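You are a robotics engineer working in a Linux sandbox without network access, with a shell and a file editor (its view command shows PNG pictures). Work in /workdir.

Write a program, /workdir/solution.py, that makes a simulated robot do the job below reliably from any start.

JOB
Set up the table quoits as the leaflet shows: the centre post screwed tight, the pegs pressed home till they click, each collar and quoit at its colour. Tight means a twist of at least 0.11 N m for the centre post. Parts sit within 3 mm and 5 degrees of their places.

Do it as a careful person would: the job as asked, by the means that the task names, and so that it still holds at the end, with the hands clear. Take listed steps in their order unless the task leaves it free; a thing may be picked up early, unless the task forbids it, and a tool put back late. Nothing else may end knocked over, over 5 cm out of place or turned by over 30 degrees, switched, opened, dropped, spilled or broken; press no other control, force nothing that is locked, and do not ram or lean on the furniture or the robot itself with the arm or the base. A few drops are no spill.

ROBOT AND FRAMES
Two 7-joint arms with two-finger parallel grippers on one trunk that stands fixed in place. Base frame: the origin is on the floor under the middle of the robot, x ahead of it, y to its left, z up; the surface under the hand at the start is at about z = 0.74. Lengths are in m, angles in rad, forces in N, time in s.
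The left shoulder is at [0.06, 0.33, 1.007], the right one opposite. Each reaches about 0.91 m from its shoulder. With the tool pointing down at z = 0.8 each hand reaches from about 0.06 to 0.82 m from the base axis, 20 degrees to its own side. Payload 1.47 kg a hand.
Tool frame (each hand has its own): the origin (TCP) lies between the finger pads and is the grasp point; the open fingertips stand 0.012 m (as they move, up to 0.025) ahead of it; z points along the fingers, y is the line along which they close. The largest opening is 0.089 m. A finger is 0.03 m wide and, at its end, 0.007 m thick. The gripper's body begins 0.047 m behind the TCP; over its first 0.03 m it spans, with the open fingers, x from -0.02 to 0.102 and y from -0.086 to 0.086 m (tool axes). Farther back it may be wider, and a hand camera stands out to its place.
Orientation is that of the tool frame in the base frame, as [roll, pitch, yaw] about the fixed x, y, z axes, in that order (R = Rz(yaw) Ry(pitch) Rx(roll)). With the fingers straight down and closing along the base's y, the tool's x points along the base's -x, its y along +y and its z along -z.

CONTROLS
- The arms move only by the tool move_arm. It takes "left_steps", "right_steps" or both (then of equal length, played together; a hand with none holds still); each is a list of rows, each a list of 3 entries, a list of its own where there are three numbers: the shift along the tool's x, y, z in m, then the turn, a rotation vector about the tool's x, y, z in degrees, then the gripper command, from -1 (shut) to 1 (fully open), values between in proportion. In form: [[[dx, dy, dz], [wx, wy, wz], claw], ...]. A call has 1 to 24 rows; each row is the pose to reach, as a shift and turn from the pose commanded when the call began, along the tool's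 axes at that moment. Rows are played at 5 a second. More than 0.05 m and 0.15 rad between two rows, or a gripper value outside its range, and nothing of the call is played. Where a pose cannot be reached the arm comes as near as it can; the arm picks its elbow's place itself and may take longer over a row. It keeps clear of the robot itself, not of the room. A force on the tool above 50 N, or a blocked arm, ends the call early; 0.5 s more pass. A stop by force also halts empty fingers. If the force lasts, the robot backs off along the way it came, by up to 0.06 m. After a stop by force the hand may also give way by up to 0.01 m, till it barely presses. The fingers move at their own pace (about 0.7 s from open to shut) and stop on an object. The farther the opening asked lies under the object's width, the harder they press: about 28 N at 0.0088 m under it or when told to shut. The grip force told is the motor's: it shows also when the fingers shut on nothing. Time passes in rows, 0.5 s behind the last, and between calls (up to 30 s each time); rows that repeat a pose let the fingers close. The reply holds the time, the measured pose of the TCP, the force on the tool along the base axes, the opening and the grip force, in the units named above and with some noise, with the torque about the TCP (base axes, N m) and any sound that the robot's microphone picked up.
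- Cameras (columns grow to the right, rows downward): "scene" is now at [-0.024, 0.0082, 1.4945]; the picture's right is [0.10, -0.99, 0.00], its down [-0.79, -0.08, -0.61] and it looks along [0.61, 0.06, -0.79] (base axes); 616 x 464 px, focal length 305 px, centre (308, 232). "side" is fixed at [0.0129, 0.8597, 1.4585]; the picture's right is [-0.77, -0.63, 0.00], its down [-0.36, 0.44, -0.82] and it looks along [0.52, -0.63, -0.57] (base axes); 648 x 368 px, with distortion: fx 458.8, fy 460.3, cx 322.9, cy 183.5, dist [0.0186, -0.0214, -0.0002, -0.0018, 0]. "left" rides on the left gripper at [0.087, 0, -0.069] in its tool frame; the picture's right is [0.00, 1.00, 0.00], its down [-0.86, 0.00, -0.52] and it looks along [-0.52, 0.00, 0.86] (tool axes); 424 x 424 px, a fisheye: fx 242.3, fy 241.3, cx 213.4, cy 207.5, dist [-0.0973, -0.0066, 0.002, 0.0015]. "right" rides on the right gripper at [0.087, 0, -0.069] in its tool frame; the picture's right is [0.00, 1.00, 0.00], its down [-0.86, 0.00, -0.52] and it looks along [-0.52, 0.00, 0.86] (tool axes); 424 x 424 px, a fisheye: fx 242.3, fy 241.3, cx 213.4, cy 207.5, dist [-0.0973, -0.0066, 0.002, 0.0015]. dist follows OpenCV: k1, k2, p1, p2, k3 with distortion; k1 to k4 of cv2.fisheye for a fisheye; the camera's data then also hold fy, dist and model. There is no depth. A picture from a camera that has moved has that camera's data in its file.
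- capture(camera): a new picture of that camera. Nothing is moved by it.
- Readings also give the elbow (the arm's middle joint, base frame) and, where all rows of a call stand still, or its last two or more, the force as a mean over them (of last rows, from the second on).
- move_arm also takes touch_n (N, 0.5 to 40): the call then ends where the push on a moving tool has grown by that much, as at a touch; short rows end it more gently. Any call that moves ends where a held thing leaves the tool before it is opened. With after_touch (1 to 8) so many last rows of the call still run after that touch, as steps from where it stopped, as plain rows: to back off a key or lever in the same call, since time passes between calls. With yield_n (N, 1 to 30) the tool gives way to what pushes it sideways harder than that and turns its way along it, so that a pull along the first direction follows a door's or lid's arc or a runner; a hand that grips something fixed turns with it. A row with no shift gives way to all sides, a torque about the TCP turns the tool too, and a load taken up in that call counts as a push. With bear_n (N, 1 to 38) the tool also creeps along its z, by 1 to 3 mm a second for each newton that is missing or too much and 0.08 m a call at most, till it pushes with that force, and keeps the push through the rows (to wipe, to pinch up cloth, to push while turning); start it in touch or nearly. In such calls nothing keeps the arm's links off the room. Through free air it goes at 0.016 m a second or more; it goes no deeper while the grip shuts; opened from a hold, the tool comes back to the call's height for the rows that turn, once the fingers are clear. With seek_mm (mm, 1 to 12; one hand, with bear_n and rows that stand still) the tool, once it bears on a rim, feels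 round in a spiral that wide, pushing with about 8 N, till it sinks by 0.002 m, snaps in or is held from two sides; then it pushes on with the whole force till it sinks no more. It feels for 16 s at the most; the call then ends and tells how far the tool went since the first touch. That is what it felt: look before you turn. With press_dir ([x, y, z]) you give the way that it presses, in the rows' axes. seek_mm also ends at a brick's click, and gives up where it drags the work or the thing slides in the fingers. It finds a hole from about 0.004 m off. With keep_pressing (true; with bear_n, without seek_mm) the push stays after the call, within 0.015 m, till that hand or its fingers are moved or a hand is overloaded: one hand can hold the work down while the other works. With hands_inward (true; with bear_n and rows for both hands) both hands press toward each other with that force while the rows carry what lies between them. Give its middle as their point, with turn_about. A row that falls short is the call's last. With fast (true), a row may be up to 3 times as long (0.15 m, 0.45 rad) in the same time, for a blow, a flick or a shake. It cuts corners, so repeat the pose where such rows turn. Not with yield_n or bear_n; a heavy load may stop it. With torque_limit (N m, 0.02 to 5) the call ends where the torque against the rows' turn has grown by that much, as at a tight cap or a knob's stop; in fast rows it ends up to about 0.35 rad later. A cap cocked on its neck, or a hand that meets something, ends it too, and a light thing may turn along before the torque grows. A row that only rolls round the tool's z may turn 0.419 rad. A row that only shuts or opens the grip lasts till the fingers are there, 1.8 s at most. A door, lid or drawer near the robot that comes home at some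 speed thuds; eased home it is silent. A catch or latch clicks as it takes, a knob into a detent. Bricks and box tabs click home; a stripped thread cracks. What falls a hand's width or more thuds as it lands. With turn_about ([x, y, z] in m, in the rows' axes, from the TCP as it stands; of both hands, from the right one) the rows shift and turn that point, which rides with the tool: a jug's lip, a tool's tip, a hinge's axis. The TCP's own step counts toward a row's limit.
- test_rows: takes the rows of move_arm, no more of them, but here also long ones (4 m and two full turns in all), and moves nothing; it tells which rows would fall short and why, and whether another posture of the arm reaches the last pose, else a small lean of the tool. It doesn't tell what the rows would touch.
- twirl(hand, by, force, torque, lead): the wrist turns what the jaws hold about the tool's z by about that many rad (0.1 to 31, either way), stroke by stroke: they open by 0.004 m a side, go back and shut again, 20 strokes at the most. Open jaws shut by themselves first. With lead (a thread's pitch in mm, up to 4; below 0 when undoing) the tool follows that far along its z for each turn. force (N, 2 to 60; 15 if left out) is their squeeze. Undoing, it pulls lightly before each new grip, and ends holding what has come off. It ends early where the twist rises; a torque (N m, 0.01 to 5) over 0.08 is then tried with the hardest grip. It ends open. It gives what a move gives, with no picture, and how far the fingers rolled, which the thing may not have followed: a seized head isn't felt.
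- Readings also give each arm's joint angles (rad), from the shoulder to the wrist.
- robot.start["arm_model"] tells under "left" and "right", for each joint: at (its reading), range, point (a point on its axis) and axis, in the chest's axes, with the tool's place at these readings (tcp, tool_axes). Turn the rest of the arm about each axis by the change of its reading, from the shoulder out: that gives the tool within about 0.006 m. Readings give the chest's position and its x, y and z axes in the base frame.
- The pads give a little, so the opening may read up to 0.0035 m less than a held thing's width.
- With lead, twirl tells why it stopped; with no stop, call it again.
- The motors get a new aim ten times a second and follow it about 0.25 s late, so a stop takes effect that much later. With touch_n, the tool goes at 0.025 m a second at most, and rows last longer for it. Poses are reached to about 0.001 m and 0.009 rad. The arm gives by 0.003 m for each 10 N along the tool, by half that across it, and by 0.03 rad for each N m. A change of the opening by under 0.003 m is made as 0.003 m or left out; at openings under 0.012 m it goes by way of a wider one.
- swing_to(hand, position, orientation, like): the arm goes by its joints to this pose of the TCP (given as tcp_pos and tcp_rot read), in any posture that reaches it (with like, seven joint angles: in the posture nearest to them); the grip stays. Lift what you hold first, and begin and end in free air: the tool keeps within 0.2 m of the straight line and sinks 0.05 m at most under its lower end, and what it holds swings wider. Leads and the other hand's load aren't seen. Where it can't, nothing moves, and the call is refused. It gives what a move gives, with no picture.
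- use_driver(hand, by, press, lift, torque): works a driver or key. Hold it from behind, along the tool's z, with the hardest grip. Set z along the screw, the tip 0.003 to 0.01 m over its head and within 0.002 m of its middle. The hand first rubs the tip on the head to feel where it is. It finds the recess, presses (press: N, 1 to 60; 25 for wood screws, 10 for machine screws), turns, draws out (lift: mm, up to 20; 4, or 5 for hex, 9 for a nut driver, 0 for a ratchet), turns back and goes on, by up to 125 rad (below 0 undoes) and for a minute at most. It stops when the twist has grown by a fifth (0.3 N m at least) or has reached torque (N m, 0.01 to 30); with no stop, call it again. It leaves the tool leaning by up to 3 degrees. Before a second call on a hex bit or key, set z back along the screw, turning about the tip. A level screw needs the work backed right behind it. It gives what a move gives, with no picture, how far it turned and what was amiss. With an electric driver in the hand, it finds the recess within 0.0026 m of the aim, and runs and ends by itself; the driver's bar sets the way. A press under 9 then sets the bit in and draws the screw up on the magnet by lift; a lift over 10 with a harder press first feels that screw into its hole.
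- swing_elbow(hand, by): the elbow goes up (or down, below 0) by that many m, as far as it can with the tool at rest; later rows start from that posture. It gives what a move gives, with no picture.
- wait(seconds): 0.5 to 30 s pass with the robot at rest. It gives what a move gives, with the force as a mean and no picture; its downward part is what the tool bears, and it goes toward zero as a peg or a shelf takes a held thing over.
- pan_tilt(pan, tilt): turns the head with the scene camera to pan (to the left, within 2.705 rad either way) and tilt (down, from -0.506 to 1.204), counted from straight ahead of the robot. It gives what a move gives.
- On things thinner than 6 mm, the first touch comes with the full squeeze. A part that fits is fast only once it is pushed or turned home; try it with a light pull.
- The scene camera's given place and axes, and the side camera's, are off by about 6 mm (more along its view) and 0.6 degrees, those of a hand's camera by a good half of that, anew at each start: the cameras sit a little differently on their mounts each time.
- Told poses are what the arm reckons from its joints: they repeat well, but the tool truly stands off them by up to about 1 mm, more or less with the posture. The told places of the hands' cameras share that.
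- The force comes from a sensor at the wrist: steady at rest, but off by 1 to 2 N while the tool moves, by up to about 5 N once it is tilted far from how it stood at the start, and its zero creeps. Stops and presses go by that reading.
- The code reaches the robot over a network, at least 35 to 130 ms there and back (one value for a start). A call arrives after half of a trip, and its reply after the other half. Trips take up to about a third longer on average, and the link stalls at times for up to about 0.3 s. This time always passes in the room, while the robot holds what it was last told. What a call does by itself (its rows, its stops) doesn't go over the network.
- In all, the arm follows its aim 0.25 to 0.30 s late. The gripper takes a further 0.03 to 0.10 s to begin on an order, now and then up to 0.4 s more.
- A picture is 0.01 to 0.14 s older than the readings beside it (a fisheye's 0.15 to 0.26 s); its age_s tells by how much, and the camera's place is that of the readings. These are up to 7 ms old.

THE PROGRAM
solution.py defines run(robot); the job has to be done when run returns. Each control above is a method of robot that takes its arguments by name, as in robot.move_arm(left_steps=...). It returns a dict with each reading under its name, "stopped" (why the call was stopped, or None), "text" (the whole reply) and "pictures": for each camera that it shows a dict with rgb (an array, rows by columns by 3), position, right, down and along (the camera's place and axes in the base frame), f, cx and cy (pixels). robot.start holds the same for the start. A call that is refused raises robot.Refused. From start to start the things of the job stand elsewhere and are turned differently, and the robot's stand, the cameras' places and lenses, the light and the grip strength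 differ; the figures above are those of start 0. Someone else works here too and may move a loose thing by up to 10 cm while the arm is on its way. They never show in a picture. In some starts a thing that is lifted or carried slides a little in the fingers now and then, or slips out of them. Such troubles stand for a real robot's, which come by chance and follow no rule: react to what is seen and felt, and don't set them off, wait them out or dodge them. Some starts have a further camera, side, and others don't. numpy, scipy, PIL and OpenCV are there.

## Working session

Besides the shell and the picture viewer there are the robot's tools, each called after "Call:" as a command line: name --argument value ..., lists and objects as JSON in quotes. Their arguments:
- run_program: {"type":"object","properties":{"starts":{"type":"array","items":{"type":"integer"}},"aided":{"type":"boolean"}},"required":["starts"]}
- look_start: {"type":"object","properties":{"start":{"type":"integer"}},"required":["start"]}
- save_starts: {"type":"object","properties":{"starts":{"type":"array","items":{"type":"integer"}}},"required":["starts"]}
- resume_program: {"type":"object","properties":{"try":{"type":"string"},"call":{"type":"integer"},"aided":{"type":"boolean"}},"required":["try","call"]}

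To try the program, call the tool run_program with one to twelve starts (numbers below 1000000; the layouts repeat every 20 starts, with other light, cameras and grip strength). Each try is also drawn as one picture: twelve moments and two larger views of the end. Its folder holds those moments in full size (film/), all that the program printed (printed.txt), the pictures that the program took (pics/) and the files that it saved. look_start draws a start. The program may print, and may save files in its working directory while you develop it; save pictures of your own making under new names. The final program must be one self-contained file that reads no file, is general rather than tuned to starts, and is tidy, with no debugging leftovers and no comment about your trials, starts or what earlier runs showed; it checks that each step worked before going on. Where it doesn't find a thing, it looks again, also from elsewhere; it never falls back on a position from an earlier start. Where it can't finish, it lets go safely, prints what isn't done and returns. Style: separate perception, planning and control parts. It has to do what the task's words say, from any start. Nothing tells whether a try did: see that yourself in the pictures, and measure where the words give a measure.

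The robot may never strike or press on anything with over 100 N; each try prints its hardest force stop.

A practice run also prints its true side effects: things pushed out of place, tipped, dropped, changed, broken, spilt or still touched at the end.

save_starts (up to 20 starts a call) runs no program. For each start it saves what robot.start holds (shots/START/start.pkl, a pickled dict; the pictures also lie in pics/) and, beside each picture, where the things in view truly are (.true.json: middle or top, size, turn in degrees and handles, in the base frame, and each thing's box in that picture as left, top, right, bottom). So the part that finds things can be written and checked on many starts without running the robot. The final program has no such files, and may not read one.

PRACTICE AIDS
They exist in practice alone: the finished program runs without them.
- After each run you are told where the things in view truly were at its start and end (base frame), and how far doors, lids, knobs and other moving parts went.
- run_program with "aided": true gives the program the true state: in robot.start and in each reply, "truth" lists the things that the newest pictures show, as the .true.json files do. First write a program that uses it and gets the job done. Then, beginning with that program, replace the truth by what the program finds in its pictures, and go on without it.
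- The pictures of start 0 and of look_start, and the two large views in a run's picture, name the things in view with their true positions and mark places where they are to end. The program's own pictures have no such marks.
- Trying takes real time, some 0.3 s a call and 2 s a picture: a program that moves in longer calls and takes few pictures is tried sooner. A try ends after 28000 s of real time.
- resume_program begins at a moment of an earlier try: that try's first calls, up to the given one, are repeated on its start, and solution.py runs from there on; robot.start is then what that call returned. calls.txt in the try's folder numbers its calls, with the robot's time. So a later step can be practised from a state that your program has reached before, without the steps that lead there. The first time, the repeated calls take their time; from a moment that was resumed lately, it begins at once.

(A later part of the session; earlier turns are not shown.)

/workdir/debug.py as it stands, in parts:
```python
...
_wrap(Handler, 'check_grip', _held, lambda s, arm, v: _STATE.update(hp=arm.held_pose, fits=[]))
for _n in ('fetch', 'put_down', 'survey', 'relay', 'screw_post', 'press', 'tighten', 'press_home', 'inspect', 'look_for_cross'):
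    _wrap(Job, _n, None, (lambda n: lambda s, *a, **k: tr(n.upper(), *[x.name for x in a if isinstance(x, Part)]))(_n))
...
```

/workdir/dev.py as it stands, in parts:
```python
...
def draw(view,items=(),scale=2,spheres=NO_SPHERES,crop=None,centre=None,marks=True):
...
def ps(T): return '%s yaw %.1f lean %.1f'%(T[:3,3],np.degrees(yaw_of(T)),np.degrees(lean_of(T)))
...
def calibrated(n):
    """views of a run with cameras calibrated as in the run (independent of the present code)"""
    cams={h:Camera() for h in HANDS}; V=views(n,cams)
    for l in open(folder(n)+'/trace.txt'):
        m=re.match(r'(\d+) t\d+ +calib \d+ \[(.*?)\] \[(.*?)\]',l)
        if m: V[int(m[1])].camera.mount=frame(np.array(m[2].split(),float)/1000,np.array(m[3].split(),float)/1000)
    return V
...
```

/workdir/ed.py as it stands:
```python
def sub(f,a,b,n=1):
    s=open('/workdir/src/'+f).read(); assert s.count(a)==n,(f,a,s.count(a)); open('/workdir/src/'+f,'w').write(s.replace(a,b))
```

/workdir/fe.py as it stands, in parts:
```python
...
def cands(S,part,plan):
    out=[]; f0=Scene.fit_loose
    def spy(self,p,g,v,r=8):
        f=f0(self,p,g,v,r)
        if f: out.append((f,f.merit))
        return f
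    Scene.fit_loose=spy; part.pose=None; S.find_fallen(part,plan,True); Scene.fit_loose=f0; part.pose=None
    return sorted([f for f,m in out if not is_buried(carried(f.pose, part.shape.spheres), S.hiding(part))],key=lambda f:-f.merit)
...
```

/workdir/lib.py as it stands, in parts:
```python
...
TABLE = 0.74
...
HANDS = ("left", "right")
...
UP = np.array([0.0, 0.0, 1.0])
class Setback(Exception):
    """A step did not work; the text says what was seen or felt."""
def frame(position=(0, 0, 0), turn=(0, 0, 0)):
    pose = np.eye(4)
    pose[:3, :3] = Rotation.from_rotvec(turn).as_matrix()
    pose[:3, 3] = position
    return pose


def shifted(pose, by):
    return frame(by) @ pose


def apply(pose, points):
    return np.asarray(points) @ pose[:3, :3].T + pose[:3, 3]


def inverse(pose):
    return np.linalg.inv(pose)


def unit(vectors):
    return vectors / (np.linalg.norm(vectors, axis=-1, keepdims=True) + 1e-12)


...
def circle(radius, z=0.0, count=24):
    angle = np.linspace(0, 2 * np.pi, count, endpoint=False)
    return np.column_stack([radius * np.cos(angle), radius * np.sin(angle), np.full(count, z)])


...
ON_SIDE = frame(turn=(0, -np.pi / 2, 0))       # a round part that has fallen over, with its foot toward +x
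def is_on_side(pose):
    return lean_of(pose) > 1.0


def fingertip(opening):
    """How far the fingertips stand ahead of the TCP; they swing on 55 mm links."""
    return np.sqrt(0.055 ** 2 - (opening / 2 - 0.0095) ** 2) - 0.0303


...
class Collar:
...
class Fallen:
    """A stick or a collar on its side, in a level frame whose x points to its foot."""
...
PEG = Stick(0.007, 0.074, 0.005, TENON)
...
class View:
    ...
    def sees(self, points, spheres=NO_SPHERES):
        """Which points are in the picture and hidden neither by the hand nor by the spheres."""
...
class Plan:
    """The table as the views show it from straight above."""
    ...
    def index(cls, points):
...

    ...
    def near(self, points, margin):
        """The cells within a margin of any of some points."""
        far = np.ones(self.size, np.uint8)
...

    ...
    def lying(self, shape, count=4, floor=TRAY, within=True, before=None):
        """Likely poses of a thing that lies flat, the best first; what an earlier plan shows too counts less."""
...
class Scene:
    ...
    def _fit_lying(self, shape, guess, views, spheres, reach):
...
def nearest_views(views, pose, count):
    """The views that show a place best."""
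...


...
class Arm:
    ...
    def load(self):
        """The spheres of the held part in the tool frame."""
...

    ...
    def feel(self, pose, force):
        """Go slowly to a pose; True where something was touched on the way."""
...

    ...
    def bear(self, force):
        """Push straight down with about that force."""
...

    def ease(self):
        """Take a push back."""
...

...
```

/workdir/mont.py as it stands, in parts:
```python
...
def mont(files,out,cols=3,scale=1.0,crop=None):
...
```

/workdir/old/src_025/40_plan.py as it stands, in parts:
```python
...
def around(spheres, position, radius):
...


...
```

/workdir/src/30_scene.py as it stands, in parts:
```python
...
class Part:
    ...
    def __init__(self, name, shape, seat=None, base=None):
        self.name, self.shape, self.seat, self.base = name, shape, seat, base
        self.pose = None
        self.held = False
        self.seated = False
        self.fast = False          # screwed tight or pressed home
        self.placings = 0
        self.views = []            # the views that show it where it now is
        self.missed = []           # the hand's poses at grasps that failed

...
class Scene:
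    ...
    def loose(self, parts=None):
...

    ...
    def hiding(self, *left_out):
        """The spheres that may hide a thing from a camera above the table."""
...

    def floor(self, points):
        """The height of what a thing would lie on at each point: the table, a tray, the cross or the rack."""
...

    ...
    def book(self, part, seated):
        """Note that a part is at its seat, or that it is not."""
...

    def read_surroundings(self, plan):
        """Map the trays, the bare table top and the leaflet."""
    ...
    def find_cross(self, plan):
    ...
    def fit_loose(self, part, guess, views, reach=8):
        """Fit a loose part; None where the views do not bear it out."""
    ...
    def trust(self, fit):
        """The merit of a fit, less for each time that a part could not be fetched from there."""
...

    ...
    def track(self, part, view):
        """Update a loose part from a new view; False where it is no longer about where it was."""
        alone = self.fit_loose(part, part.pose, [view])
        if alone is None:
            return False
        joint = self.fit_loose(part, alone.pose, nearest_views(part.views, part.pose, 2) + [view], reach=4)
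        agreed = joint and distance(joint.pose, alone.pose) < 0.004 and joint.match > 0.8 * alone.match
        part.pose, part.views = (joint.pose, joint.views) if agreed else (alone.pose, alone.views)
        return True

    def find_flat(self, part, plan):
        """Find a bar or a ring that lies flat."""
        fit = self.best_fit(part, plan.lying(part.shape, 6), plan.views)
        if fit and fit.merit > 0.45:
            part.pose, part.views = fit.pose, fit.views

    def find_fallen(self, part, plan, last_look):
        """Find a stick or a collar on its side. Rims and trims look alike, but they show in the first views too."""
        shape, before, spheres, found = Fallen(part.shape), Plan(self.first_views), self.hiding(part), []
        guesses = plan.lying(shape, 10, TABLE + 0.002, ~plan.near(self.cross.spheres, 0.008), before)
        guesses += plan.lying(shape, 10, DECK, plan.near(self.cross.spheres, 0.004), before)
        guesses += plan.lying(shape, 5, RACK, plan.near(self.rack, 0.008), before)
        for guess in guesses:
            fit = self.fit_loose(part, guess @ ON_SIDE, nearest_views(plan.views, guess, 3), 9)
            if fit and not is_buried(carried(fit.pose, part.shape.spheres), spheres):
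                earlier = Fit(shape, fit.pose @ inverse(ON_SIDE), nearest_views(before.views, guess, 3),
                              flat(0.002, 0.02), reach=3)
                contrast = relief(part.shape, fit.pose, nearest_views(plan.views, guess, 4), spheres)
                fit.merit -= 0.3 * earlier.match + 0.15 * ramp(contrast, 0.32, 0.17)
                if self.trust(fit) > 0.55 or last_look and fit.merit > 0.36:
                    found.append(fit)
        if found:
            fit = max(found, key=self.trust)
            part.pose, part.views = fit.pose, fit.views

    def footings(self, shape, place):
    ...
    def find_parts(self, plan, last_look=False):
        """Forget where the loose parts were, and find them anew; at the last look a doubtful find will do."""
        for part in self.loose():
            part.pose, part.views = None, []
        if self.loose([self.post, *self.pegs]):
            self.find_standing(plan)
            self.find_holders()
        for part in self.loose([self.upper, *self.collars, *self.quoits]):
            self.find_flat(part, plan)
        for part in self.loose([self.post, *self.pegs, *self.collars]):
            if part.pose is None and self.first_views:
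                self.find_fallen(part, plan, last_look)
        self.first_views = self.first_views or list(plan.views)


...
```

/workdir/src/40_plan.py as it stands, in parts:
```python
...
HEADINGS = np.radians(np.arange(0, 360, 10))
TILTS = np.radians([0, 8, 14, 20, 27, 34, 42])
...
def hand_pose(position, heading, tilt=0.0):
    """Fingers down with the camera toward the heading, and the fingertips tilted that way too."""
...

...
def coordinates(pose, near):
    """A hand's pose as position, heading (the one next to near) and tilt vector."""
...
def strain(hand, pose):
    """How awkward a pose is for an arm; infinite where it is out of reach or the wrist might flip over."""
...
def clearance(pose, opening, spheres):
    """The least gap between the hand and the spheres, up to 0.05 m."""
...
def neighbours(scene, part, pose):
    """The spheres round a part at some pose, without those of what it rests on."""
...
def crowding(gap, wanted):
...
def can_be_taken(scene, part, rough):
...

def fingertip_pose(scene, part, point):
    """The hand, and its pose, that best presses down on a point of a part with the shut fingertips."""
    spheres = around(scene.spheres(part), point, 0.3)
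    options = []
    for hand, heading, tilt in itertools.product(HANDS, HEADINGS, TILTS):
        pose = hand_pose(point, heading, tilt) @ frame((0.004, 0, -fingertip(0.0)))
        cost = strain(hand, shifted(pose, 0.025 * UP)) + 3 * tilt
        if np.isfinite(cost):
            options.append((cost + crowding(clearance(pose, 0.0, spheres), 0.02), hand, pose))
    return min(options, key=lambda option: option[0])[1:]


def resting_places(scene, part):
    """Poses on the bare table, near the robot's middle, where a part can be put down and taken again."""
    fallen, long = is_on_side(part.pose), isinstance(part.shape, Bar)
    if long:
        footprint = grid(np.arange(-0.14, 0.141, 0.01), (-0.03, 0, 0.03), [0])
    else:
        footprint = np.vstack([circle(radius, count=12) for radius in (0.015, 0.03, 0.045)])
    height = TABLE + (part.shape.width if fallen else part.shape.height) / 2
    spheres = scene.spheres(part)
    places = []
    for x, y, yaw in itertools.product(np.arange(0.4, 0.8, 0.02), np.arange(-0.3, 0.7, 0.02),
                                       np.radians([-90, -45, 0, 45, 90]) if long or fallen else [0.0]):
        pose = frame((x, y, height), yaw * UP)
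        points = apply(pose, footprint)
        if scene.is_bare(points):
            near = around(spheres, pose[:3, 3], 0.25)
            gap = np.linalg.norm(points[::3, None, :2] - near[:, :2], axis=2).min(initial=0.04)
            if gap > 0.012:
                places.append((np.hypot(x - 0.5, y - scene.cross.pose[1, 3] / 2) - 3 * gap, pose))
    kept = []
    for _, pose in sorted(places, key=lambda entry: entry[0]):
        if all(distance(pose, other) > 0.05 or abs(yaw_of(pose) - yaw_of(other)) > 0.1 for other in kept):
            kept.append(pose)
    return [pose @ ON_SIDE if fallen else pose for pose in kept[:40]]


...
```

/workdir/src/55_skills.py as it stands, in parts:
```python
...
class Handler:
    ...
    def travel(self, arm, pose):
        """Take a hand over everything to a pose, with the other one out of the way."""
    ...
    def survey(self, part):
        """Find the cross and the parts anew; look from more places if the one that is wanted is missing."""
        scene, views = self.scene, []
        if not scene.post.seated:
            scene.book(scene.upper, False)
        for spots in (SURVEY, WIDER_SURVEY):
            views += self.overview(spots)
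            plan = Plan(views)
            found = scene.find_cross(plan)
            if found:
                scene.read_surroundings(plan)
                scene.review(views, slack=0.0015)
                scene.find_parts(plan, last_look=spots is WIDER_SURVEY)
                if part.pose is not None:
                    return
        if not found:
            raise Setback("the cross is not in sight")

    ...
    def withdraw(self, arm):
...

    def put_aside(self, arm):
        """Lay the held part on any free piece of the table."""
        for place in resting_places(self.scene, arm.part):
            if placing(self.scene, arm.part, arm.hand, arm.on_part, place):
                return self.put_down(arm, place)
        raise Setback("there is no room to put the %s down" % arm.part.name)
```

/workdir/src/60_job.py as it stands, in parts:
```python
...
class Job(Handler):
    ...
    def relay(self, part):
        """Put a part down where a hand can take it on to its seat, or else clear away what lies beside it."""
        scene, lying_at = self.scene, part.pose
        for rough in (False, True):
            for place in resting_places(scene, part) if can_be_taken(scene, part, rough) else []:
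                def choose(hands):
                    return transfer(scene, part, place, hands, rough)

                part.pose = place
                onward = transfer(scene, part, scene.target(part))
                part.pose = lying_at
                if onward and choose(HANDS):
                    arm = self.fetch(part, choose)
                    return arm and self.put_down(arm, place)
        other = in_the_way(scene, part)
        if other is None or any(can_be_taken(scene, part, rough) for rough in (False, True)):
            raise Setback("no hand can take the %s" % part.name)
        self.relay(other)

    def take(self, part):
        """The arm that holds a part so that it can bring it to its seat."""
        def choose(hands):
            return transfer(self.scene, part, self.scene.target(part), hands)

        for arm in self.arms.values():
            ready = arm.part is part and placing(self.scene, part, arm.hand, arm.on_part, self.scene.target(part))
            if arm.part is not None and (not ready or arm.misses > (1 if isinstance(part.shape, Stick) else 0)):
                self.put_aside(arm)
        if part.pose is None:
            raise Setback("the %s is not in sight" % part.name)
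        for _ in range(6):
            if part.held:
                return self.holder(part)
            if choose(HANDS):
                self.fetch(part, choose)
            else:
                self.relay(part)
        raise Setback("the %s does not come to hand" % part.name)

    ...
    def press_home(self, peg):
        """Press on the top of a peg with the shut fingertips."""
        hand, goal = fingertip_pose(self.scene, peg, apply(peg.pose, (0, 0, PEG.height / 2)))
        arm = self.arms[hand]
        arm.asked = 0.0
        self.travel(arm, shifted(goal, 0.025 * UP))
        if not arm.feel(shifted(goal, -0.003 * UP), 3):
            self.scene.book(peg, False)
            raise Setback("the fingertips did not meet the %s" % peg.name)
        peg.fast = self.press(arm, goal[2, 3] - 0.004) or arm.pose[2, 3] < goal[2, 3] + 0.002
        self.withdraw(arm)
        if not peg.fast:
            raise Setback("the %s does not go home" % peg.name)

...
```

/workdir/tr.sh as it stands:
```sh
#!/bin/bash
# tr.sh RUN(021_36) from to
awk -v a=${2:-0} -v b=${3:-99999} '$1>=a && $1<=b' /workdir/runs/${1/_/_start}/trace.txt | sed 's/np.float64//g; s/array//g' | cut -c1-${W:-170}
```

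Call:
run_program --starts '[86,87,88,89,90,91]' --aided true

```text
start 86: the program ran to its end; ended at 1231 s after 607 calls; force stops 0; side effects: none; picture: runs/032_start86/film.png
truly, at the start (base frame, m): lower cross bar middle [0.605, 0.1, 0.757], turned -90.0 degrees; upper cross bar middle [0.475, 0.415, 0.758], turned -90.0 degrees; red collar middle [0.56, 0.361, 0.754], turned -90.0 degrees; red quoit middle [0.64, -0.392, 0.745], turned 91.0 degrees; blue collar middle [0.506, 0.595, 0.746], turned 39.0 degrees; blue quoit middle [0.495, -0.104, 0.753], turned 24.0 degrees; yellow collar middle [0.604, 0.307, 0.754], turned 150.0 degrees; yellow quoit middle [0.603, -0.231, 0.753], turned 3.0 degrees; green collar middle [0.56, 0.415, 0.754], turned -90.0 degrees; green quoit middle [0.404, -0.208, 0.75], turned -126.0 degrees; white collar middle [0.56, 0.469, 0.754], turned -90.0 degrees; white quoit middle [0.589, -0.102, 0.753], turned 37.0 degrees; centre post middle [0.645, 0.31, 0.79], turned -90.0 degrees; peg middle [0.645, 0.515, 0.788], turned -90.0 degrees; peg middle [0.645, 0.465, 0.788], turned -90.0 degrees; peg middle [0.645, 0.415, 0.788], turned -90.0 degrees
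truly, at the end (base frame, m): lower cross bar middle [0.596, 0.105, 0.757], turned -94.0 degrees; upper cross bar middle [0.596, 0.105, 0.75], turned -4.0 degrees; red collar middle [0.602, 0.195, 0.767], turned -104.0 degrees; red quoit middle [0.64, -0.392, 0.745], turned 91.0 degrees; blue collar middle [0.59, 0.016, 0.767], turned -23.0 degrees; blue quoit middle [0.591, 0.015, 0.766], turned 31.0 degrees; yellow collar middle [0.506, 0.111, 0.766], turned 133.0 degrees; yellow quoit middle [0.603, -0.231, 0.753], turned 3.0 degrees; green collar middle [0.686, 0.1, 0.766], turned -164.0 degrees; green quoit middle [0.641, 0.048, 0.745], turned -139.0 degrees; white collar middle [0.595, 0.105, 0.766], turned -132.0 degrees; white quoit middle [0.589, -0.102, 0.753], turned 37.0 degrees; centre post middle [0.596, 0.105, 0.802], turned -130.0 degrees; peg middle [0.506, 0.111, 0.785], turned -134.0 degrees; peg middle [0.602, 0.195, 0.785], turned -72.0 degrees; peg middle [0.685, 0.1, 0.785], turned -163.0 degrees
Setback while trying to put in the peg for yellow: test drop of the peg for yellow.
Setback while trying to put on the green quoit: test drop of the green quoit.
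Setback while trying to put on the green quoit: no hand can take the green quoit.
Setback while trying to put on the green quoit: no hand can take the green quoit.
Setback while trying to put on the green quoit: no hand can take the green quoit.
Setback while trying to put on the green quoit: no hand can take the green quoit.
Setback while trying to put on the green quoit: no hand can take the green quoit.
Setback while trying to put on the green quoit: no hand can take the green quoit.
Setback while trying to put on the green quoit: no hand can take the green quoit.
Setback while trying to put on the green quoit: no hand can take the green quoit.
Stopped: 9 attempts to put on the green quoit have failed.
Not done: put on the green quoit; put on the yellow quoit; put on the red quoit; put on the white quoit.
calls 607 t 1230.5 cpu 136

start 87: the program ran to its end; ended at 963 s after 532 calls; force stops 0; side effects: none; picture: runs/032_start87/film.png
truly, at the start (base frame, m): lower cross bar middle [0.605, 0.05, 0.757], turned -90.0 degrees; upper cross bar middle [0.438, 0.38, 0.758], turned -97.0 degrees; red collar middle [0.601, 0.312, 0.754], turned -20.0 degrees; red quoit middle [0.594, -0.389, 0.753], turned -160.0 degrees; blue collar middle [0.623, 0.572, 0.746], turned -174.0 degrees; blue quoit middle [0.487, -0.272, 0.753], turned 77.0 degrees; yellow collar middle [0.603, 0.247, 0.754], turned 158.0 degrees; yellow quoit middle [0.581, -0.294, 0.753], turned -93.0 degrees; green collar middle [0.573, 0.371, 0.754], turned 156.0 degrees; green quoit middle [0.456, -0.359, 0.753], turned 95.0 degrees; white collar middle [0.56, 0.419, 0.754], turned -90.0 degrees; white quoit middle [0.619, -0.216, 0.753], turned -30.0 degrees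; centre post middle [0.645, 0.26, 0.79], turned -90.0 degrees; peg middle [0.645, 0.465, 0.788], turned -90.0 degrees; peg middle [0.645, 0.415, 0.788], turned -90.0 degrees; peg middle [0.645, 0.365, 0.788], turned -90.0 degrees
truly, at the end (base frame, m): lower cross bar middle [0.606, 0.053, 0.757], turned -94.0 degrees; upper cross bar middle [0.605, 0.053, 0.75], turned -4.0 degrees; red collar middle [0.612, 0.143, 0.767], turned -46.0 degrees; red quoit middle [0.611, 0.143, 0.766], turned -35.0 degrees; blue collar middle [0.6, -0.037, 0.767], turned 122.0 degrees; blue quoit middle [0.6, -0.037, 0.766], turned 93.0 degrees; yellow collar middle [0.516, 0.059, 0.766], turned 132.0 degrees; yellow quoit middle [0.516, 0.058, 0.765], turned -68.0 degrees; green collar middle [0.696, 0.047, 0.766], turned 44.0 degrees; green quoit middle [0.696, 0.047, 0.765], turned -128.0 degrees; white collar middle [0.605, 0.053, 0.766], turned -133.0 degrees; white quoit middle [0.607, 0.052, 0.766], turned 117.0 degrees; centre post middle [0.606, 0.053, 0.802], turned -131.0 degrees; peg middle [0.612, 0.143, 0.785], turned -115.0 degrees; peg middle [0.516, 0.059, 0.785], turned -171.0 degrees; peg middle [0.696, 0.047, 0.785], turned -163.0 degrees
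Setback while trying to put on the green quoit: test drop of the green quoit.
The table quoits are set up.
calls 532 t 962.8 cpu 55

start 88: the program ran to its end; ended at 1482 s after 702 calls; force stops 0; side effects: none; picture: runs/032_start88/film.png
truly, at the start (base frame, m): lower cross bar middle [0.605, 0.1, 0.757], turned -90.0 degrees; upper cross bar middle [0.437, 0.508, 0.758], turned 103.0 degrees; red collar middle [0.537, 0.361, 0.754], turned -95.0 degrees; red quoit middle [0.536, -0.326, 0.753], turned 135.0 degrees; blue collar middle [0.632, 0.609, 0.746], turned -86.0 degrees; blue quoit middle [0.487, -0.121, 0.753], turned 142.0 degrees; yellow collar middle [0.502, 0.286, 0.754], turned -131.0 degrees; yellow quoit middle [0.603, -0.205, 0.753], turned -86.0 degrees; green collar middle [0.542, 0.415, 0.754], turned -95.0 degrees; green quoit middle [0.429, -0.248, 0.753], turned 76.0 degrees; white collar middle [0.546, 0.468, 0.754], turned -95.0 degrees; white quoit middle [0.575, -0.104, 0.753], turned 75.0 degrees; centre post middle [0.618, 0.303, 0.79], turned -95.0 degrees; peg middle [0.635, 0.507, 0.788], turned -95.0 degrees; peg middle [0.631, 0.457, 0.788], turned -95.0 degrees; peg middle [0.627, 0.407, 0.788], turned -95.0 degrees
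truly, at the end (base frame, m): lower cross bar middle [0.601, 0.103, 0.757], turned -91.0 degrees; upper cross bar middle [0.6, 0.103, 0.75], turned -1.0 degrees; red collar middle [0.603, 0.194, 0.767], turned -105.0 degrees; red quoit middle [0.536, -0.326, 0.753], turned 135.0 degrees; blue collar middle [0.599, 0.013, 0.767], turned -144.0 degrees; blue quoit middle [0.487, -0.121, 0.753], turned 142.0 degrees; yellow collar middle [0.51, 0.105, 0.766], turned -55.0 degrees; yellow quoit middle [0.603, -0.205, 0.753], turned -86.0 degrees; green collar middle [0.69, 0.101, 0.766], turned 83.0 degrees; green quoit middle [0.429, -0.248, 0.753], turned 76.0 degrees; white collar middle [0.564, 0.166, 0.753], turned 72.0 degrees; white quoit middle [0.575, -0.104, 0.753], turned 75.0 degrees; centre post middle [0.601, 0.103, 0.802], turned -150.0 degrees; peg middle [0.603, 0.193, 0.786], turned 69.0 degrees; peg middle [0.51, 0.105, 0.785], turned -175.0 degrees; peg middle [0.69, 0.102, 0.785], turned 155.0 degrees
Setback while trying to stand the centre post on the cross: test drop of the centre post.
Setback while trying to put in the peg for red: test drop of the peg for red.
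Setback while trying to put in the peg for red: the peg for red does not seem to be at its place.
Setback while trying to put in the peg for red: the fingers touched something above the peg for red.
Setback while trying to put on the yellow collar: test drop of the yellow collar.
Setback while trying to put on the white collar: test drop of the white collar.
Setback while trying to put on the white collar: the white collar is not where it was.
Setback while trying to put on the white collar: the white collar is not where it was.
Setback while trying to put on the white collar: the white collar is not where it was.
Setback while trying to put on the white collar: the white collar is not where it was.
Setback while trying to put on the white collar: the white collar is not where it was.
Setback while trying to put on the white collar: the white collar is not where it was.
Setback while trying to put on the white collar: the white collar is not where it was.
Setback while trying to put on the white collar: the white collar is not where it was.
Stopped: 9 attempts to put on the white collar have failed.
Not done: put on the white collar; put on the blue quoit; put on the green quoit; put on the yellow quoit; put on the red quoit; put on the white quoit.
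calls 702 t 1481.5 cpu 193

start 89: the program ran to its end; ended at 1145 s after 566 calls; force stops 0; side effects: none; picture: runs/032_start89/film.png
truly, at the start (base frame, m): lower cross bar middle [0.605, 0.05, 0.757], turned -90.0 degrees; upper cross bar middle [0.581, 0.581, 0.75], turned -2.0 degrees; red collar middle [0.602, 0.336, 0.754], turned 93.0 degrees; red quoit middle [0.633, -0.412, 0.751], turned 126.0 degrees; blue collar middle [0.501, 0.459, 0.754], turned -145.0 degrees; blue quoit middle [0.492, -0.167, 0.753], turned -179.0 degrees; yellow collar middle [0.574, 0.229, 0.754], turned 46.0 degrees; yellow quoit middle [0.611, -0.303, 0.753], turned 124.0 degrees; green collar middle [0.521, 0.358, 0.754], turned -153.0 degrees; green quoit middle [0.489, -0.256, 0.753], turned 17.0 degrees; white collar middle [0.585, 0.403, 0.754], turned -17.0 degrees; white quoit middle [0.622, -0.157, 0.753], turned -77.0 degrees; centre post middle [0.646, 0.253, 0.79], turned -87.0 degrees; peg middle [0.634, 0.457, 0.788], turned -87.0 degrees; peg middle [0.637, 0.407, 0.788], turned -87.0 degrees; peg middle [0.64, 0.357, 0.788], turned -87.0 degrees
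truly, at the end (base frame, m): lower cross bar middle [0.604, 0.053, 0.757], turned -91.0 degrees; upper cross bar middle [0.604, 0.052, 0.75], turned -1.0 degrees; red collar middle [0.602, 0.336, 0.754], turned 93.0 degrees; red quoit middle [0.633, -0.412, 0.751], turned 126.0 degrees; blue collar middle [0.602, -0.037, 0.767], turned 173.0 degrees; blue quoit middle [0.492, -0.167, 0.753], turned -179.0 degrees; yellow collar middle [0.52, 0.088, 0.746], turned 60.0 degrees; yellow quoit middle [0.611, -0.303, 0.753], turned 124.0 degrees; green collar middle [0.694, 0.05, 0.766], turned 90.0 degrees; green quoit middle [0.489, -0.256, 0.753], turned 17.0 degrees; white collar middle [0.585, 0.403, 0.754], turned -17.0 degrees; white quoit middle [0.622, -0.157, 0.753], turned -77.0 degrees; centre post middle [0.604, 0.053, 0.802], turned -126.0 degrees; peg middle [0.514, 0.055, 0.785], turned -129.0 degrees; peg middle [0.694, 0.05, 0.785], turned -158.0 degrees; peg middle [0.606, 0.143, 0.785], turned 30.0 degrees
Setback while trying to put in the peg for green: test drop of the peg for green.
Setback while trying to put on the yellow collar: test drop of the yellow collar.
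Setback while trying to put on the yellow collar: the yellow collar is not where it was.
Setback while trying to put on the yellow collar: the yellow collar is not where it was.
Setback while trying to put on the yellow collar: the yellow collar is not where it was.
Setback while trying to put on the yellow collar: the yellow collar is not where it was.
Setback while trying to put on the yellow collar: the yellow collar is not where it was.
Setback while trying to put on the yellow collar: the yellow collar is not where it was.
Setback while trying to put on the yellow collar: the yellow collar is not where it was.
Setback while trying to put on the yellow collar: the yellow collar is not where it was.
Stopped: 9 attempts to put on the yellow collar have failed.
Not done: put on the yellow collar; put on the red collar; put on the white collar; put on the blue quoit; put on the green quoit; put on the yellow quoit; put on the red quoit; put on the white quoit.
calls 566 t 1144.9 cpu 152

start 90: the program ran to its end; ended at 1220 s after 676 calls; force stops 0; side effects: none; picture: runs/032_start90/film.png
truly, at the start (base frame, m): lower cross bar middle [0.705, 0.1, 0.757], turned -90.0 degrees; upper cross bar middle [0.824, 0.434, 0.75], turned -90.0 degrees; red collar middle [0.655, 0.379, 0.754], turned -83.0 degrees; red quoit middle [0.702, -0.37, 0.753], turned 29.0 degrees; blue collar middle [0.749, 0.638, 0.746], turned -44.0 degrees; blue quoit middle [0.589, -0.142, 0.753], turned -78.0 degrees; yellow collar middle [0.661, 0.325, 0.754], turned -83.0 degrees; yellow quoit middle [0.699, -0.266, 0.753], turned -111.0 degrees; green collar middle [0.648, 0.432, 0.754], turned -83.0 degrees; green quoit middle [0.585, -0.252, 0.753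], turned 36.0 degrees; white collar middle [0.597, 0.473, 0.754], turned -106.0 degrees; white quoit middle [0.755, -0.17, 0.753], turned -38.0 degrees; centre post middle [0.745, 0.339, 0.79], turned -83.0 degrees; peg middle [0.72, 0.542, 0.788], turned -83.0 degrees; peg middle [0.726, 0.493, 0.788], turned -83.0 degrees; peg middle [0.732, 0.443, 0.788], turned -83.0 degrees
truly, at the end (base frame, m): lower cross bar middle [0.702, 0.091, 0.757], turned -90.0 degrees; upper cross bar middle [0.703, 0.091, 0.75], turned 0.0 degrees; red collar middle [0.703, 0.18, 0.767], turned -92.0 degrees; red quoit middle [0.704, 0.181, 0.766], turned -22.0 degrees; blue collar middle [0.702, 0.001, 0.767], turned -143.0 degrees; blue quoit middle [0.701, 0.0, 0.766], turned -82.0 degrees; yellow collar middle [0.613, 0.092, 0.766], turned -44.0 degrees; yellow quoit middle [0.613, 0.092, 0.765], turned -82.0 degrees; green collar middle [0.793, 0.09, 0.766], turned -177.0 degrees; green quoit middle [0.792, 0.089, 0.765], turned -64.0 degrees; white collar middle [0.703, 0.091, 0.766], turned 143.0 degrees; white quoit middle [0.702, 0.09, 0.766], turned -10.0 degrees; centre post middle [0.702, 0.091, 0.802], turned -120.0 degrees; peg middle [0.704, 0.18, 0.786], turned -112.0 degrees; peg middle [0.613, 0.092, 0.785], turned -163.0 degrees; peg middle [0.793, 0.09, 0.785], turned -153.0 degrees
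Setback while trying to put in the peg for blue: test drop of the peg for blue.
Setback while trying to put on the blue collar: test drop of the blue collar.
Setback while trying to put on the white collar: the white collar left the fingers.
Setback while trying to put on the blue quoit: test drop of the blue quoit.
The table quoits are set up.
calls 676 t 1219.9 cpu 87

start 91: the program ran to its end; ended at 1091 s after 580 calls; force stops 0; side effects: none; picture: runs/032_start91/film.png
truly, at the start (base frame, m): lower cross bar middle [0.655, 0.1, 0.757], turned -90.0 degrees; upper cross bar middle [0.534, 0.442, 0.758], turned 115.0 degrees; red collar middle [0.65, 0.355, 0.754], turned 80.0 degrees; red quoit middle [0.643, -0.345, 0.753], turned -42.0 degrees; blue collar middle [0.733, 0.609, 0.746], turned 179.0 degrees; blue quoit middle [0.453, -0.132, 0.752], turned 103.0 degrees; yellow collar middle [0.675, 0.286, 0.754], turned -104.0 degrees; yellow quoit middle [0.649, -0.237, 0.753], turned -63.0 degrees; green collar middle [0.632, 0.407, 0.754], turned -89.0 degrees; green quoit middle [0.497, -0.283, 0.753], turned -173.0 degrees; white collar middle [0.649, 0.458, 0.754], turned -34.0 degrees; white quoit middle [0.607, -0.151, 0.753], turned -79.0 degrees; centre post middle [0.719, 0.304, 0.79], turned -89.0 degrees; peg middle [0.714, 0.509, 0.788], turned -89.0 degrees; peg middle [0.715, 0.459, 0.788], turned -89.0 degrees; peg middle [0.717, 0.409, 0.788], turned -89.0 degrees
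truly, at the end (base frame, m): lower cross bar middle [0.651, 0.1, 0.757], turned -91.0 degrees; upper cross bar middle [0.651, 0.1, 0.75], turned -1.0 degrees; red collar middle [0.653, 0.189, 0.767], turned 69.0 degrees; red quoit middle [0.654, 0.19, 0.766], turned 88.0 degrees; blue collar middle [0.649, 0.01, 0.767], turned 62.0 degrees; blue quoit middle [0.651, 0.01, 0.766], turned 173.0 degrees; yellow collar middle [0.561, 0.101, 0.766], turned -127.0 degrees; yellow quoit middle [0.561, 0.102, 0.765], turned -34.0 degrees; green collar middle [0.742, 0.099, 0.766], turned -65.0 degrees; green quoit middle [0.742, 0.098, 0.765], turned -164.0 degrees; white collar middle [0.651, 0.1, 0.766], turned -65.0 degrees; white quoit middle [0.65, 0.099, 0.766], turned -72.0 degrees; centre post middle [0.651, 0.1, 0.802], turned -90.0 degrees; peg middle [0.561, 0.102, 0.785], turned -130.0 degrees; peg middle [0.741, 0.098, 0.785], turned -179.0 degrees; peg middle [0.649, 0.01, 0.785], turned -169.0 degrees
Setback while trying to put in the peg for blue: test drop of the peg for blue.
Setback while trying to put in the peg for red: test drop of the peg for red.
Setback while trying to put on the blue collar: test drop of the blue collar.
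The table quoits are set up.
calls 580 t 1091.4 cpu 113
```

```bash
cd /workdir; for r in 86 88 89; do echo == $r; n=$(grep DROPPED runs/032_start$r/trace.txt | tail -1 | cut -d' ' -f1); W=150 ./tr.sh 032_$r $n $((n+45)) | grep -E "DROPPED|SETBACK|track |transfer|found (green quoit|white collar|yellow collar)" | grep -v "None dt" | head -9; done
```

```text
== 86
469 t880 DROPPED green quoit [0.6527 0.0634 0.8808]
469 t880 SETBACK test drop of the green quoit
488 t918   found green quoit [0.6407 0.0479 0.7455] y-0.0 l0.0 | err [-0.3 -0.1  0.5] y-139.0 T0
488 t918 SETBACK no hand can take the green quoit
505 t961   found green quoit [0.6408 0.0474 0.7455] y-0.0 l0.0 | err [-0.2 -0.6  0.5] y-139.0 T0
505 t961 SETBACK no hand can take the green quoit
== 88
548 t1109 DROPPED white collar [0.5972 0.1281 0.8835]
548 t1109 SETBACK test drop of the white collar
566 t1145   found white collar [0.444  0.7042 0.7465] y0.0 l0.0 | -
566 t1145   found green quoit [ 0.4302 -0.2484  0.7535] y0.0 l0.0 | err [ 1.2 -0.4  0.5] y76.0 T0
566 t1145   transfer white collar ('left', ([ 0.444,  0.704,  0.765,  0.699, -0.   , -0.   ]), 0.041, (0.0)) dt 0.7
566 t1145   transfer white collar ('left', ([ 0.444,  0.704,  0.765,  0.699, -0.   , -0.   ]), 0.041, (0.0)) dt 0.7
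568 t1156   track white collar False [0.444  0.7042 0.7465] y0.0 l0.0 m0.10/72 2 | -
568 t1156 SETBACK the white collar is not where it was
584 t1188   found white collar [0.4061 0.7049 0.7465] y0.0 l0.0 | -
== 89
367 t649 DROPPED yellow collar [0.5145 0.0543 0.8838]
367 t649 SETBACK test drop of the yellow collar
386 t688   found yellow collar [0.5209 0.0877 0.7465] y0.0 l0.0 | err [ 0.9 -0.3  0.5] y60.0 T0
386 t688   found white collar [0.586  0.4037 0.7545] y-0.0 l0.0 | err [1.  0.7 0.5] y-17.0 T0
386 t688   found green quoit [ 0.4897 -0.2566  0.7535] y0.0 l0.0 | err [ 0.7 -0.6  0.5] y17.0 T0
386 t688   transfer yellow collar ('left', ([ 0.44 ,  0.   ,  0.765, -0.698,  0.   , -0.   ]), 0.041, (0.17)) dt 0.2
386 t688   transfer yellow collar ('left', ([ 0.522,  0.097,  0.765, -1.745, -0.   , -0.   ]), 0.041, (1.84)) dt 1.3
386 t688   transfer yellow collar ('left', ([ 0.522,  0.097,  0.765, -1.745, -0.   , -0.   ]), 0.041, (1.84)) dt 1.3
389 t707   track yellow collar True [0.5209 0.0881 0.7465] y0.0 l0.0 m0.99/219 3 | err [0.9 0.1 0.5] y60.0 T0
```

```bash
cd /workdir; W=140 ./tr.sh 032_89 389 415 | grep -E "SETBACK|track |found yellow col" | head -6; grep "found white collar" runs/032_start88/trace.txt | tail -8 | cut -c1-70; cat > /tmp/d.py <<'E'
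import sys; sys.path.insert(0,'/workdir')
from dev import *
ims=[]
V=calibrated('032_86'); at=(.641,.048,.745); ims+=[draw(v,[],2,crop=90,centre=at) for v in nearest_views([V[i] for i in V if 470<i<=488],frame(at),2)]
V=calibrated('032_88'); at=(.564,.166,.753); ims+=[draw(v,[],2,crop=90,centre=at) for v in nearest_views([V[i] for i in V if 549<i<=566],frame(at),3)]
print([t for i in V if 549<i<=566 for t in V[i].truth if t['name']=='white collar'][:1])
V=calibrated('032_89'); at=(.52,.088,.7465); ims+=[draw(V[i],[(Collar('yellow'),frame(at))],2,crop=90,centre=at) for i in V if 385<i<=394]
mont(ims,'/tmp/m.png',4,1)
E
python3 /tmp/d.py
```

```text
389 t707   track yellow collar True [0.5209 0.0881 0.7465] y0.0 l0.0 m0.99/219 3 | err [0.9 0.1 0.5] y60.0 T0
392 t711   track yellow collar False [0.5209 0.0881 0.7465] y0.0 l0.0 m0.32/12 3 | err [0.9 0.1 0.5] y60.0 T0
392 t711 SETBACK the yellow collar is not where it was
410 t750   found yellow collar [0.5211 0.0878 0.7465] y-0.0 l0.0 | err [ 1.1 -0.2  0.5] y60.0 T0
413 t768   track yellow collar True [0.521  0.0881 0.7465] y-0.0 l0.0 m1.00/219 3 | err [1.  0.1 0.5] y60.0 T0
566 t1145   found white collar [0.444  0.7042 0.7465] y0.0 l0.0 | -
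584 t1188   found white collar [0.4061 0.7049 0.7465] y0.0 l0.0 | -
604 t1236   found white collar [0.4314 0.7046 0.7465] y0.0 l0.0 | -
622 t1280   found white collar [0.41   0.7058 0.7465] y-0.1 l0.0 | -
642 t1328   found white collar [0.4341 0.7041 0.7465] y0.1 l0.0 | -
660 t1372   found white collar [0.409  0.7049 0.7465] y0.1 l0.0 | -
680 t1421   found white collar [0.4339 0.7046 0.7465] y0.0 l0.0 | -
698 t1464   found white collar [0.4067 0.7038 0.7465] y0.0 l0.0 | -
[{'name': 'white collar', 'centre': [0.564, 0.166, 0.753], 'size': [0.029, 0.029, 0.013], 'yaw': 72.0, 'tilt': 90, 'foot_top_z': [0.734, 0.772]}]
```

View /tmp/m.png

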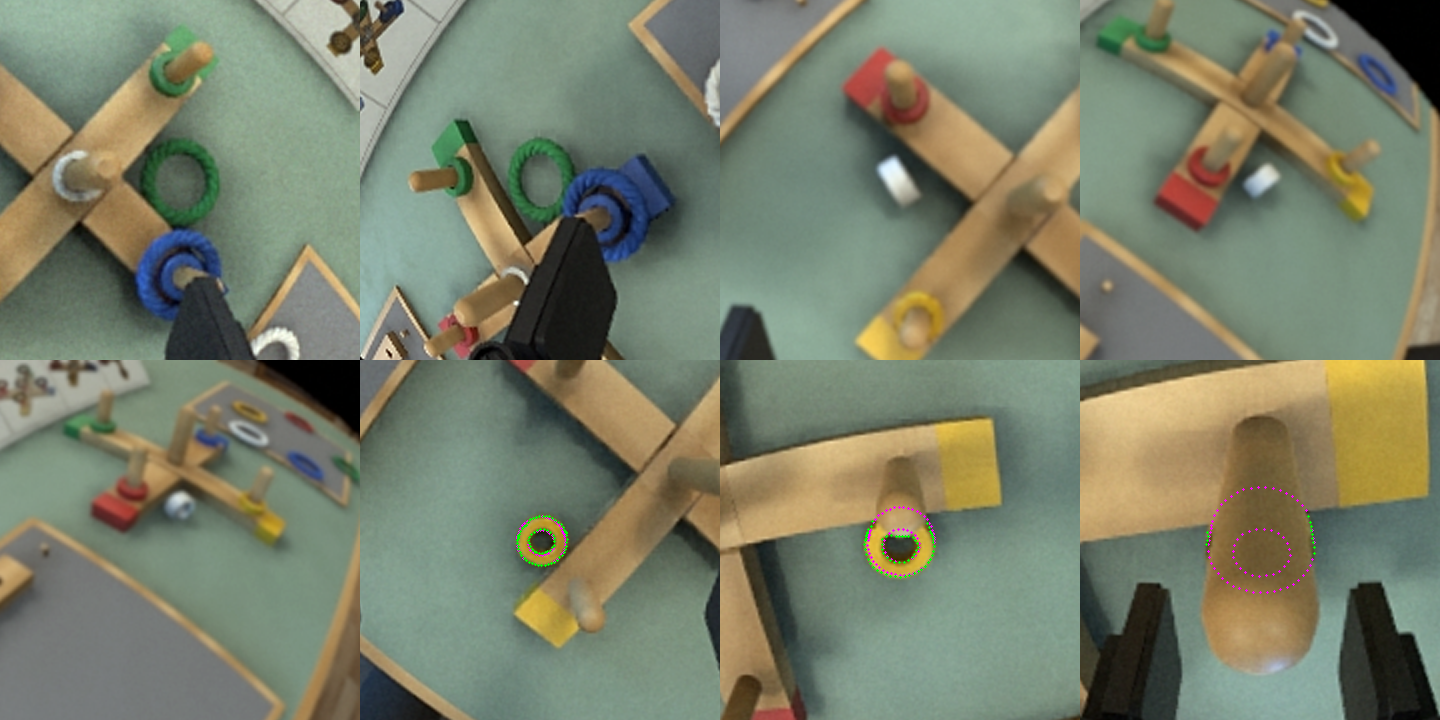

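```bash
cd /workdir; python3 - <<'E'
from ed import sub
# hidden in the close view
sub('30_scene.py','''        """Update a loose part from a new view; False where it is no longer about where it was."""
        alone = self.fit_loose(part, part.pose, [view])
        if alone is None:
            return False
''','''        """Update a loose part from a new view; False where that shows it to be no longer about where it was."""
        alone = self.fit_loose(part, part.pose, [view])
        if alone is None:
            return view.sees(part.spheres[:, :3], self.hiding(part)).mean() < 0.3
''')
# doubtful flat finds
sub('30_scene.py','''        self.placings = 0
''','''        self.trust = 1.0           # in the find that gave the pose
        self.placings = 0
''')
sub('30_scene.py','''        if fit and fit.merit > 0.45:
            part.pose, part.views = fit.pose, fit.views
''','''        if fit and fit.merit > 0.45:
            part.pose, part.views, part.trust = fit.pose, fit.views, self.trust(fit)
''')
sub('30_scene.py','''        if found:
            fit = max(found, key=self.trust)
            part.pose, part.views = fit.pose, fit.views
''','''        fit = max(found, key=self.trust, default=None)
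        if fit and (part.pose is None or self.trust(fit) > part.trust):
            part.pose, part.views, part.trust = fit.pose, fit.views, self.trust(fit)
''')
sub('30_scene.py','''            part.pose, part.views = None, []
        if self.loose([self.post''','''            part.pose, part.views, part.trust = None, [], 1.0
        if self.loose([self.post''')
sub('30_scene.py','if part.pose is None and self.first_views:','if self.first_views and (part.pose is None or part.trust < 0.65):')
sub('55_skills.py','''                if part.pose is not None:
                    return
        if not found:''','''                if part.pose is not None and part.trust > 0.55:
                    return
        if not found:''')
sub('55_skills.py','look from more places if the one that is wanted is missing."""','look from more places if the one that is wanted is in doubt."""')
# dragging
s=open('/workdir/src/40_plan.py').read()
a=s.index('def fingertip_pose'); b=s.index('def resting_places')
s=s[:a]+'''def fingertip_pose(scene, part, point, shift=(0, 0, 0)):
    """The hand, and its pose, that best sets the shut fingertips on a point and shifts them; None if there is none."""
    spheres = around(scene.spheres(part), point, 0.3)
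    best, least = None, np.inf
    for hand, heading, tilt in itertools.product(HANDS, HEADINGS, TILTS):
        pose = hand_pose(point, heading, tilt) @ frame((0.004, 0, -fingertip(0.0)))
        way = [shifted(pose, share * np.asarray(shift)) for share in (0, 0.5, 1)]
        cost = max(strain(hand, shifted(end, 0.025 * UP)) for end in way[::2]) + 3 * tilt
        if cost < least:
            cost += crowding(min(clearance(step, 0.0, spheres) for step in way), 0.02)
            if cost < least:
                best, least = (hand, pose), cost
    return best


def dragging(scene, part):
    """How fingertips on a flat part, or in a quoit, draw it into the open: (hand, pose, shift); None if they cannot."""
    own, others = part.spheres, neighbours(scene, part, part.pose)

    def gap(shift):
        apart = np.linalg.norm(own[:, None, :2] + shift[:2] - others[:, :2], axis=2)
        return (apart - own[:, 3:] - others[:, 3]).min(initial=0.03)

    def is_open(shift):
        cells = Plan.index(own[:, :3] + shift)
        level = scene.floor(own[:, :3] + shift).max() <= scene.floor(own).max()
        return level and (scene.bare | scene.trays)[cells].mean() > 0.5 and gap(shift) > gap(0 * shift) + 0.005 \\
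            and all(gap(share * shift) > min(gap(0 * shift), 0.003) - 0.001 for share in (0.15, 0.3, 0.5, 0.75))

    hooked = isinstance(part.shape, Quoit)
    middle = part.pose[:3, 3] + (0.003 - part.shape.height / 2 if hooked else part.shape.height / 2) * UP
    shifts = [shift for length in (0.03, 0.045) for shift in circle(length, count=16) if is_open(shift)]
    for shift in sorted(shifts, key=gap, reverse=True)[:6]:
        found = fingertip_pose(scene, part, middle + (0 if hooked else 0.005) * unit(shift), shift)
        if found:
            return (*found, shift)
    return None


'''+s[b:]
open('/workdir/src/40_plan.py','w').write(s)
sub('55_skills.py','''    def put_aside(self, arm):''','''    def drag(self, part):
        """Draw a flat part into the open with the shut fingertips, and look where it has got to."""
        way = None if isinstance(part.shape, Stick) or is_on_side(part.pose) else dragging(self.scene, part)
        if way is None:
            raise Setback("no hand can take the %s" % part.name)
        hand, goal, shift = way
        arm = self.arms[hand]
        arm.asked = 0.0
        self.travel(arm, shifted(goal, 0.025 * UP))
        hooked = isinstance(part.shape, Quoit)
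        touched = arm.feel(goal if hooked else shifted(goal, -0.003 * UP), 3)
        if arm.pose[2, 3] > goal[2, 3] + 0.004:
            raise Setback("the fingertips touched something above the %s" % part.name)
        if touched and not hooked:
            arm.bear(6)
        arm.feel(shifted(arm.aim, shift), 12)
        arm.ease()
        self.withdraw(arm)
        self.survey(part)

    def put_aside(self, arm):''')
sub('60_job.py','''        """Put a part down where a hand can take it on to its seat, or else clear away what lies beside it."""''','''        """Put a part down where a hand can take it on to its seat; else clear away what is beside it, or drag it."""''')
sub('60_job.py','''            raise Setback("no hand can take the %s" % part.name)
        self.relay(other)
''','''            return self.drag(part)
        self.relay(other)
''')
sub('60_job.py','''        if part.pose is None:
            raise Setback("the %s is not in sight" % part.name)
        for _ in range(6):
''','''        for _ in range(6):
            if part.pose is None:
                raise Setback("the %s is not in sight" % part.name)
''')
sub('60_job.py','''        hand, goal = fingertip_pose(self.scene, peg, apply(peg.pose, (0, 0, PEG.height / 2)))
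''','''        way = fingertip_pose(self.scene, peg, apply(peg.pose, (0, 0, PEG.height / 2)))
        if way is None:
            raise Setback("no hand gets to the top of the %s" % peg.name)
        hand, goal = way
''')
E
sed -i "s/'look_for_cross'):/'look_for_cross', 'drag'):/; s/^DROPS = .*/DROPS = 0.0/" debug.py; ./build.sh dev
cat > /tmp/e.py <<'E'
import sys; sys.path.insert(0,'/workdir')
from dev import *
def state(run,a,b,seated):
    V=calibrated(run); first=[V[i] for i in sorted(V)[:7]]; S=Scene(); P=Plan(first); S.find_cross(P); S.read_surroundings(P); S.find_parts(P)
    for p in S.parts[:seated]: S.book(p,True); p.fast=True
    P=Plan([V[i] for i in V if a<i<=b]); S.find_cross(P); S.read_surroundings(P); S.find_parts(P); return S,P
if __name__=='__main__':
    S,P=state('032_88',549,566,10); p=S.collars[4]; print(ps(p.pose),p.trust)
    import fe
    for f in fe.cands(S,p,P)[:3]: print('  ',ps(f.pose@inverse(ON_SIDE)),'%.2f %.2f'%(f.match,f.merit))
    print([round(float(q.trust),2) for q in S.loose()])
    S,P=state('032_86',470,488,12); p=S.quoits[1]; t=time.time(); d=dragging(S,p); print(d and (d[0],coordinates(d[1],0),d[2],clearance(d[1],0,S.spheres(p))),time.time()-t)
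    for sx,sy in ((1,1),(1,-1),(-1,1),(-1,-1)):
        c=S.collars[4]; S.book(c,False); c.pose=S.cross.pose@frame((.0325*sx,.0325*sy,-.0035)); p.pose=None
        d=dragging(S,c); print(sx,sy,can_be_taken(S,c,True),d and (d[0],coordinates(d[1],0),d[2],round(clearance(d[1],0,S.spheres(c)),4)),end=' ')
        if d: c.pose=shifted(c.pose,d[2]); print(can_be_taken(S,c,False))
E
python3 /tmp/e.py
```

```text
[0.4441 0.7042 0.7465] yaw 0.1 lean 0.0 0.5100397910165827
   [0.3801 0.5968 0.7548] yaw 174.4 lean 13.9 0.64 0.33
   [0.3824 0.5629 0.7599] yaw 177.5 lean 15.9 0.67 0.29
[0.51, 0.97, 0.95, 0.99, 0.97, 0.93]
('left', array([ 0.6438,  0.0504,  0.7669,  0.6981,  0.    , -0.    ]), array([ 0.0318, -0.0318,  0.    ]), np.float64(0.01287495069107817)) 0.23265385627746582
1 1 False ('left', array([ 0.6378,  0.141 ,  0.7769,  0.5236,  0.    , -0.    ]), array([0.0318, 0.0318, 0.    ]), np.float64(0.005)) True
1 -1 False ('left', array([ 0.6334,  0.0645,  0.7769, -0.6981,  0.    , -0.    ]), array([ 0.0212, -0.0212,  0.    ]), np.float64(0.005)) True
-1 1 False ('right', array([ 0.5604,  0.1465,  0.7769,  2.0944,  0.    , -0.    ]), array([-0.0318,  0.0318,  0.    ]), np.float64(0.005)) True
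-1 -1 False ('left', array([ 0.5558,  0.068 ,  0.7769, -2.2689,  0.    , -0.    ]), array([-0.0318, -0.0318,  0.    ]), np.float64(0.005)) True
```

```bash
cd /workdir; cat > /tmp/f.py <<'E'
import sys; sys.path.insert(0,'/workdir'); sys.path.insert(0,'/tmp')
from e import *
S,P=state('032_88',549,566,10); p=S.collars[4]; p.pose=None; shape=Fallen(p.shape); at=np.array([.564,.166,.7543])
G=P.lying(shape,10,TABLE+.002,~P.near(S.cross.spheres,.008),Plan(S.first_views))
print([(i,ps(g)) for i,g in enumerate(G) if np.linalg.norm(g[:2,3]-at[:2])<.02],len(G))
vs=nearest_views(P.views,frame(at),3); ims=[]
for g in [g for g in G if np.linalg.norm(g[:2,3]-at[:2])<.02]+[frame(at,np.radians(162)*UP)]:
    f=S._fit_lying(shape,g,vs,S.hiding(p),9); print(ps(f.pose),f.match,f.merit,f.expected)
    ims+=[draw(v,[(shape,f.pose)],6,crop=28) for v in vs]
mont(ims,'/tmp/m.png',3,1)
E
python3 /tmp/f.py; python3 - <<'E'
import pickle,glob
for f in sorted(glob.glob('/workdir/runs/0[23]*/log.pkl')):
    seen=set()
    for i,(n,k,r) in enumerate(pickle.load(open(f,'rb'))[1],1):
        if n=='capture' and 'truth' in r:
            for t in r['truth']:
                if 'collar' in t['name'] and t['tilt']>50 and t['tilt']<130 and t['name'] not in seen: seen.add(t['name']); print(f[14:25],i,t['name'],t['centre'],t['tilt'],t['yaw'])
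E
```

```text
[(0, '[0.565  0.17   0.7542] yaw 138.0 lean 0.0')] 10
[0.5696 0.1853 0.7743] yaw 161.8 lean 0.0 0.41203703703703703 0.38043345309479787 216
[0.5696 0.1853 0.7742] yaw 161.9 lean 0.0 0.41203703703703703 0.38075393715547373 216
023_start51 248 white collar [0.345, 1.612, 0.013] 90 82.0
024_start56 350 yellow collar [0.604, 0.194, 0.753] 90 172.0
032_start88 464 yellow collar [0.517, 0.169, 0.753] 90 178.0
032_start88 552 white collar [0.564, 0.166, 0.753] 90 72.0
```

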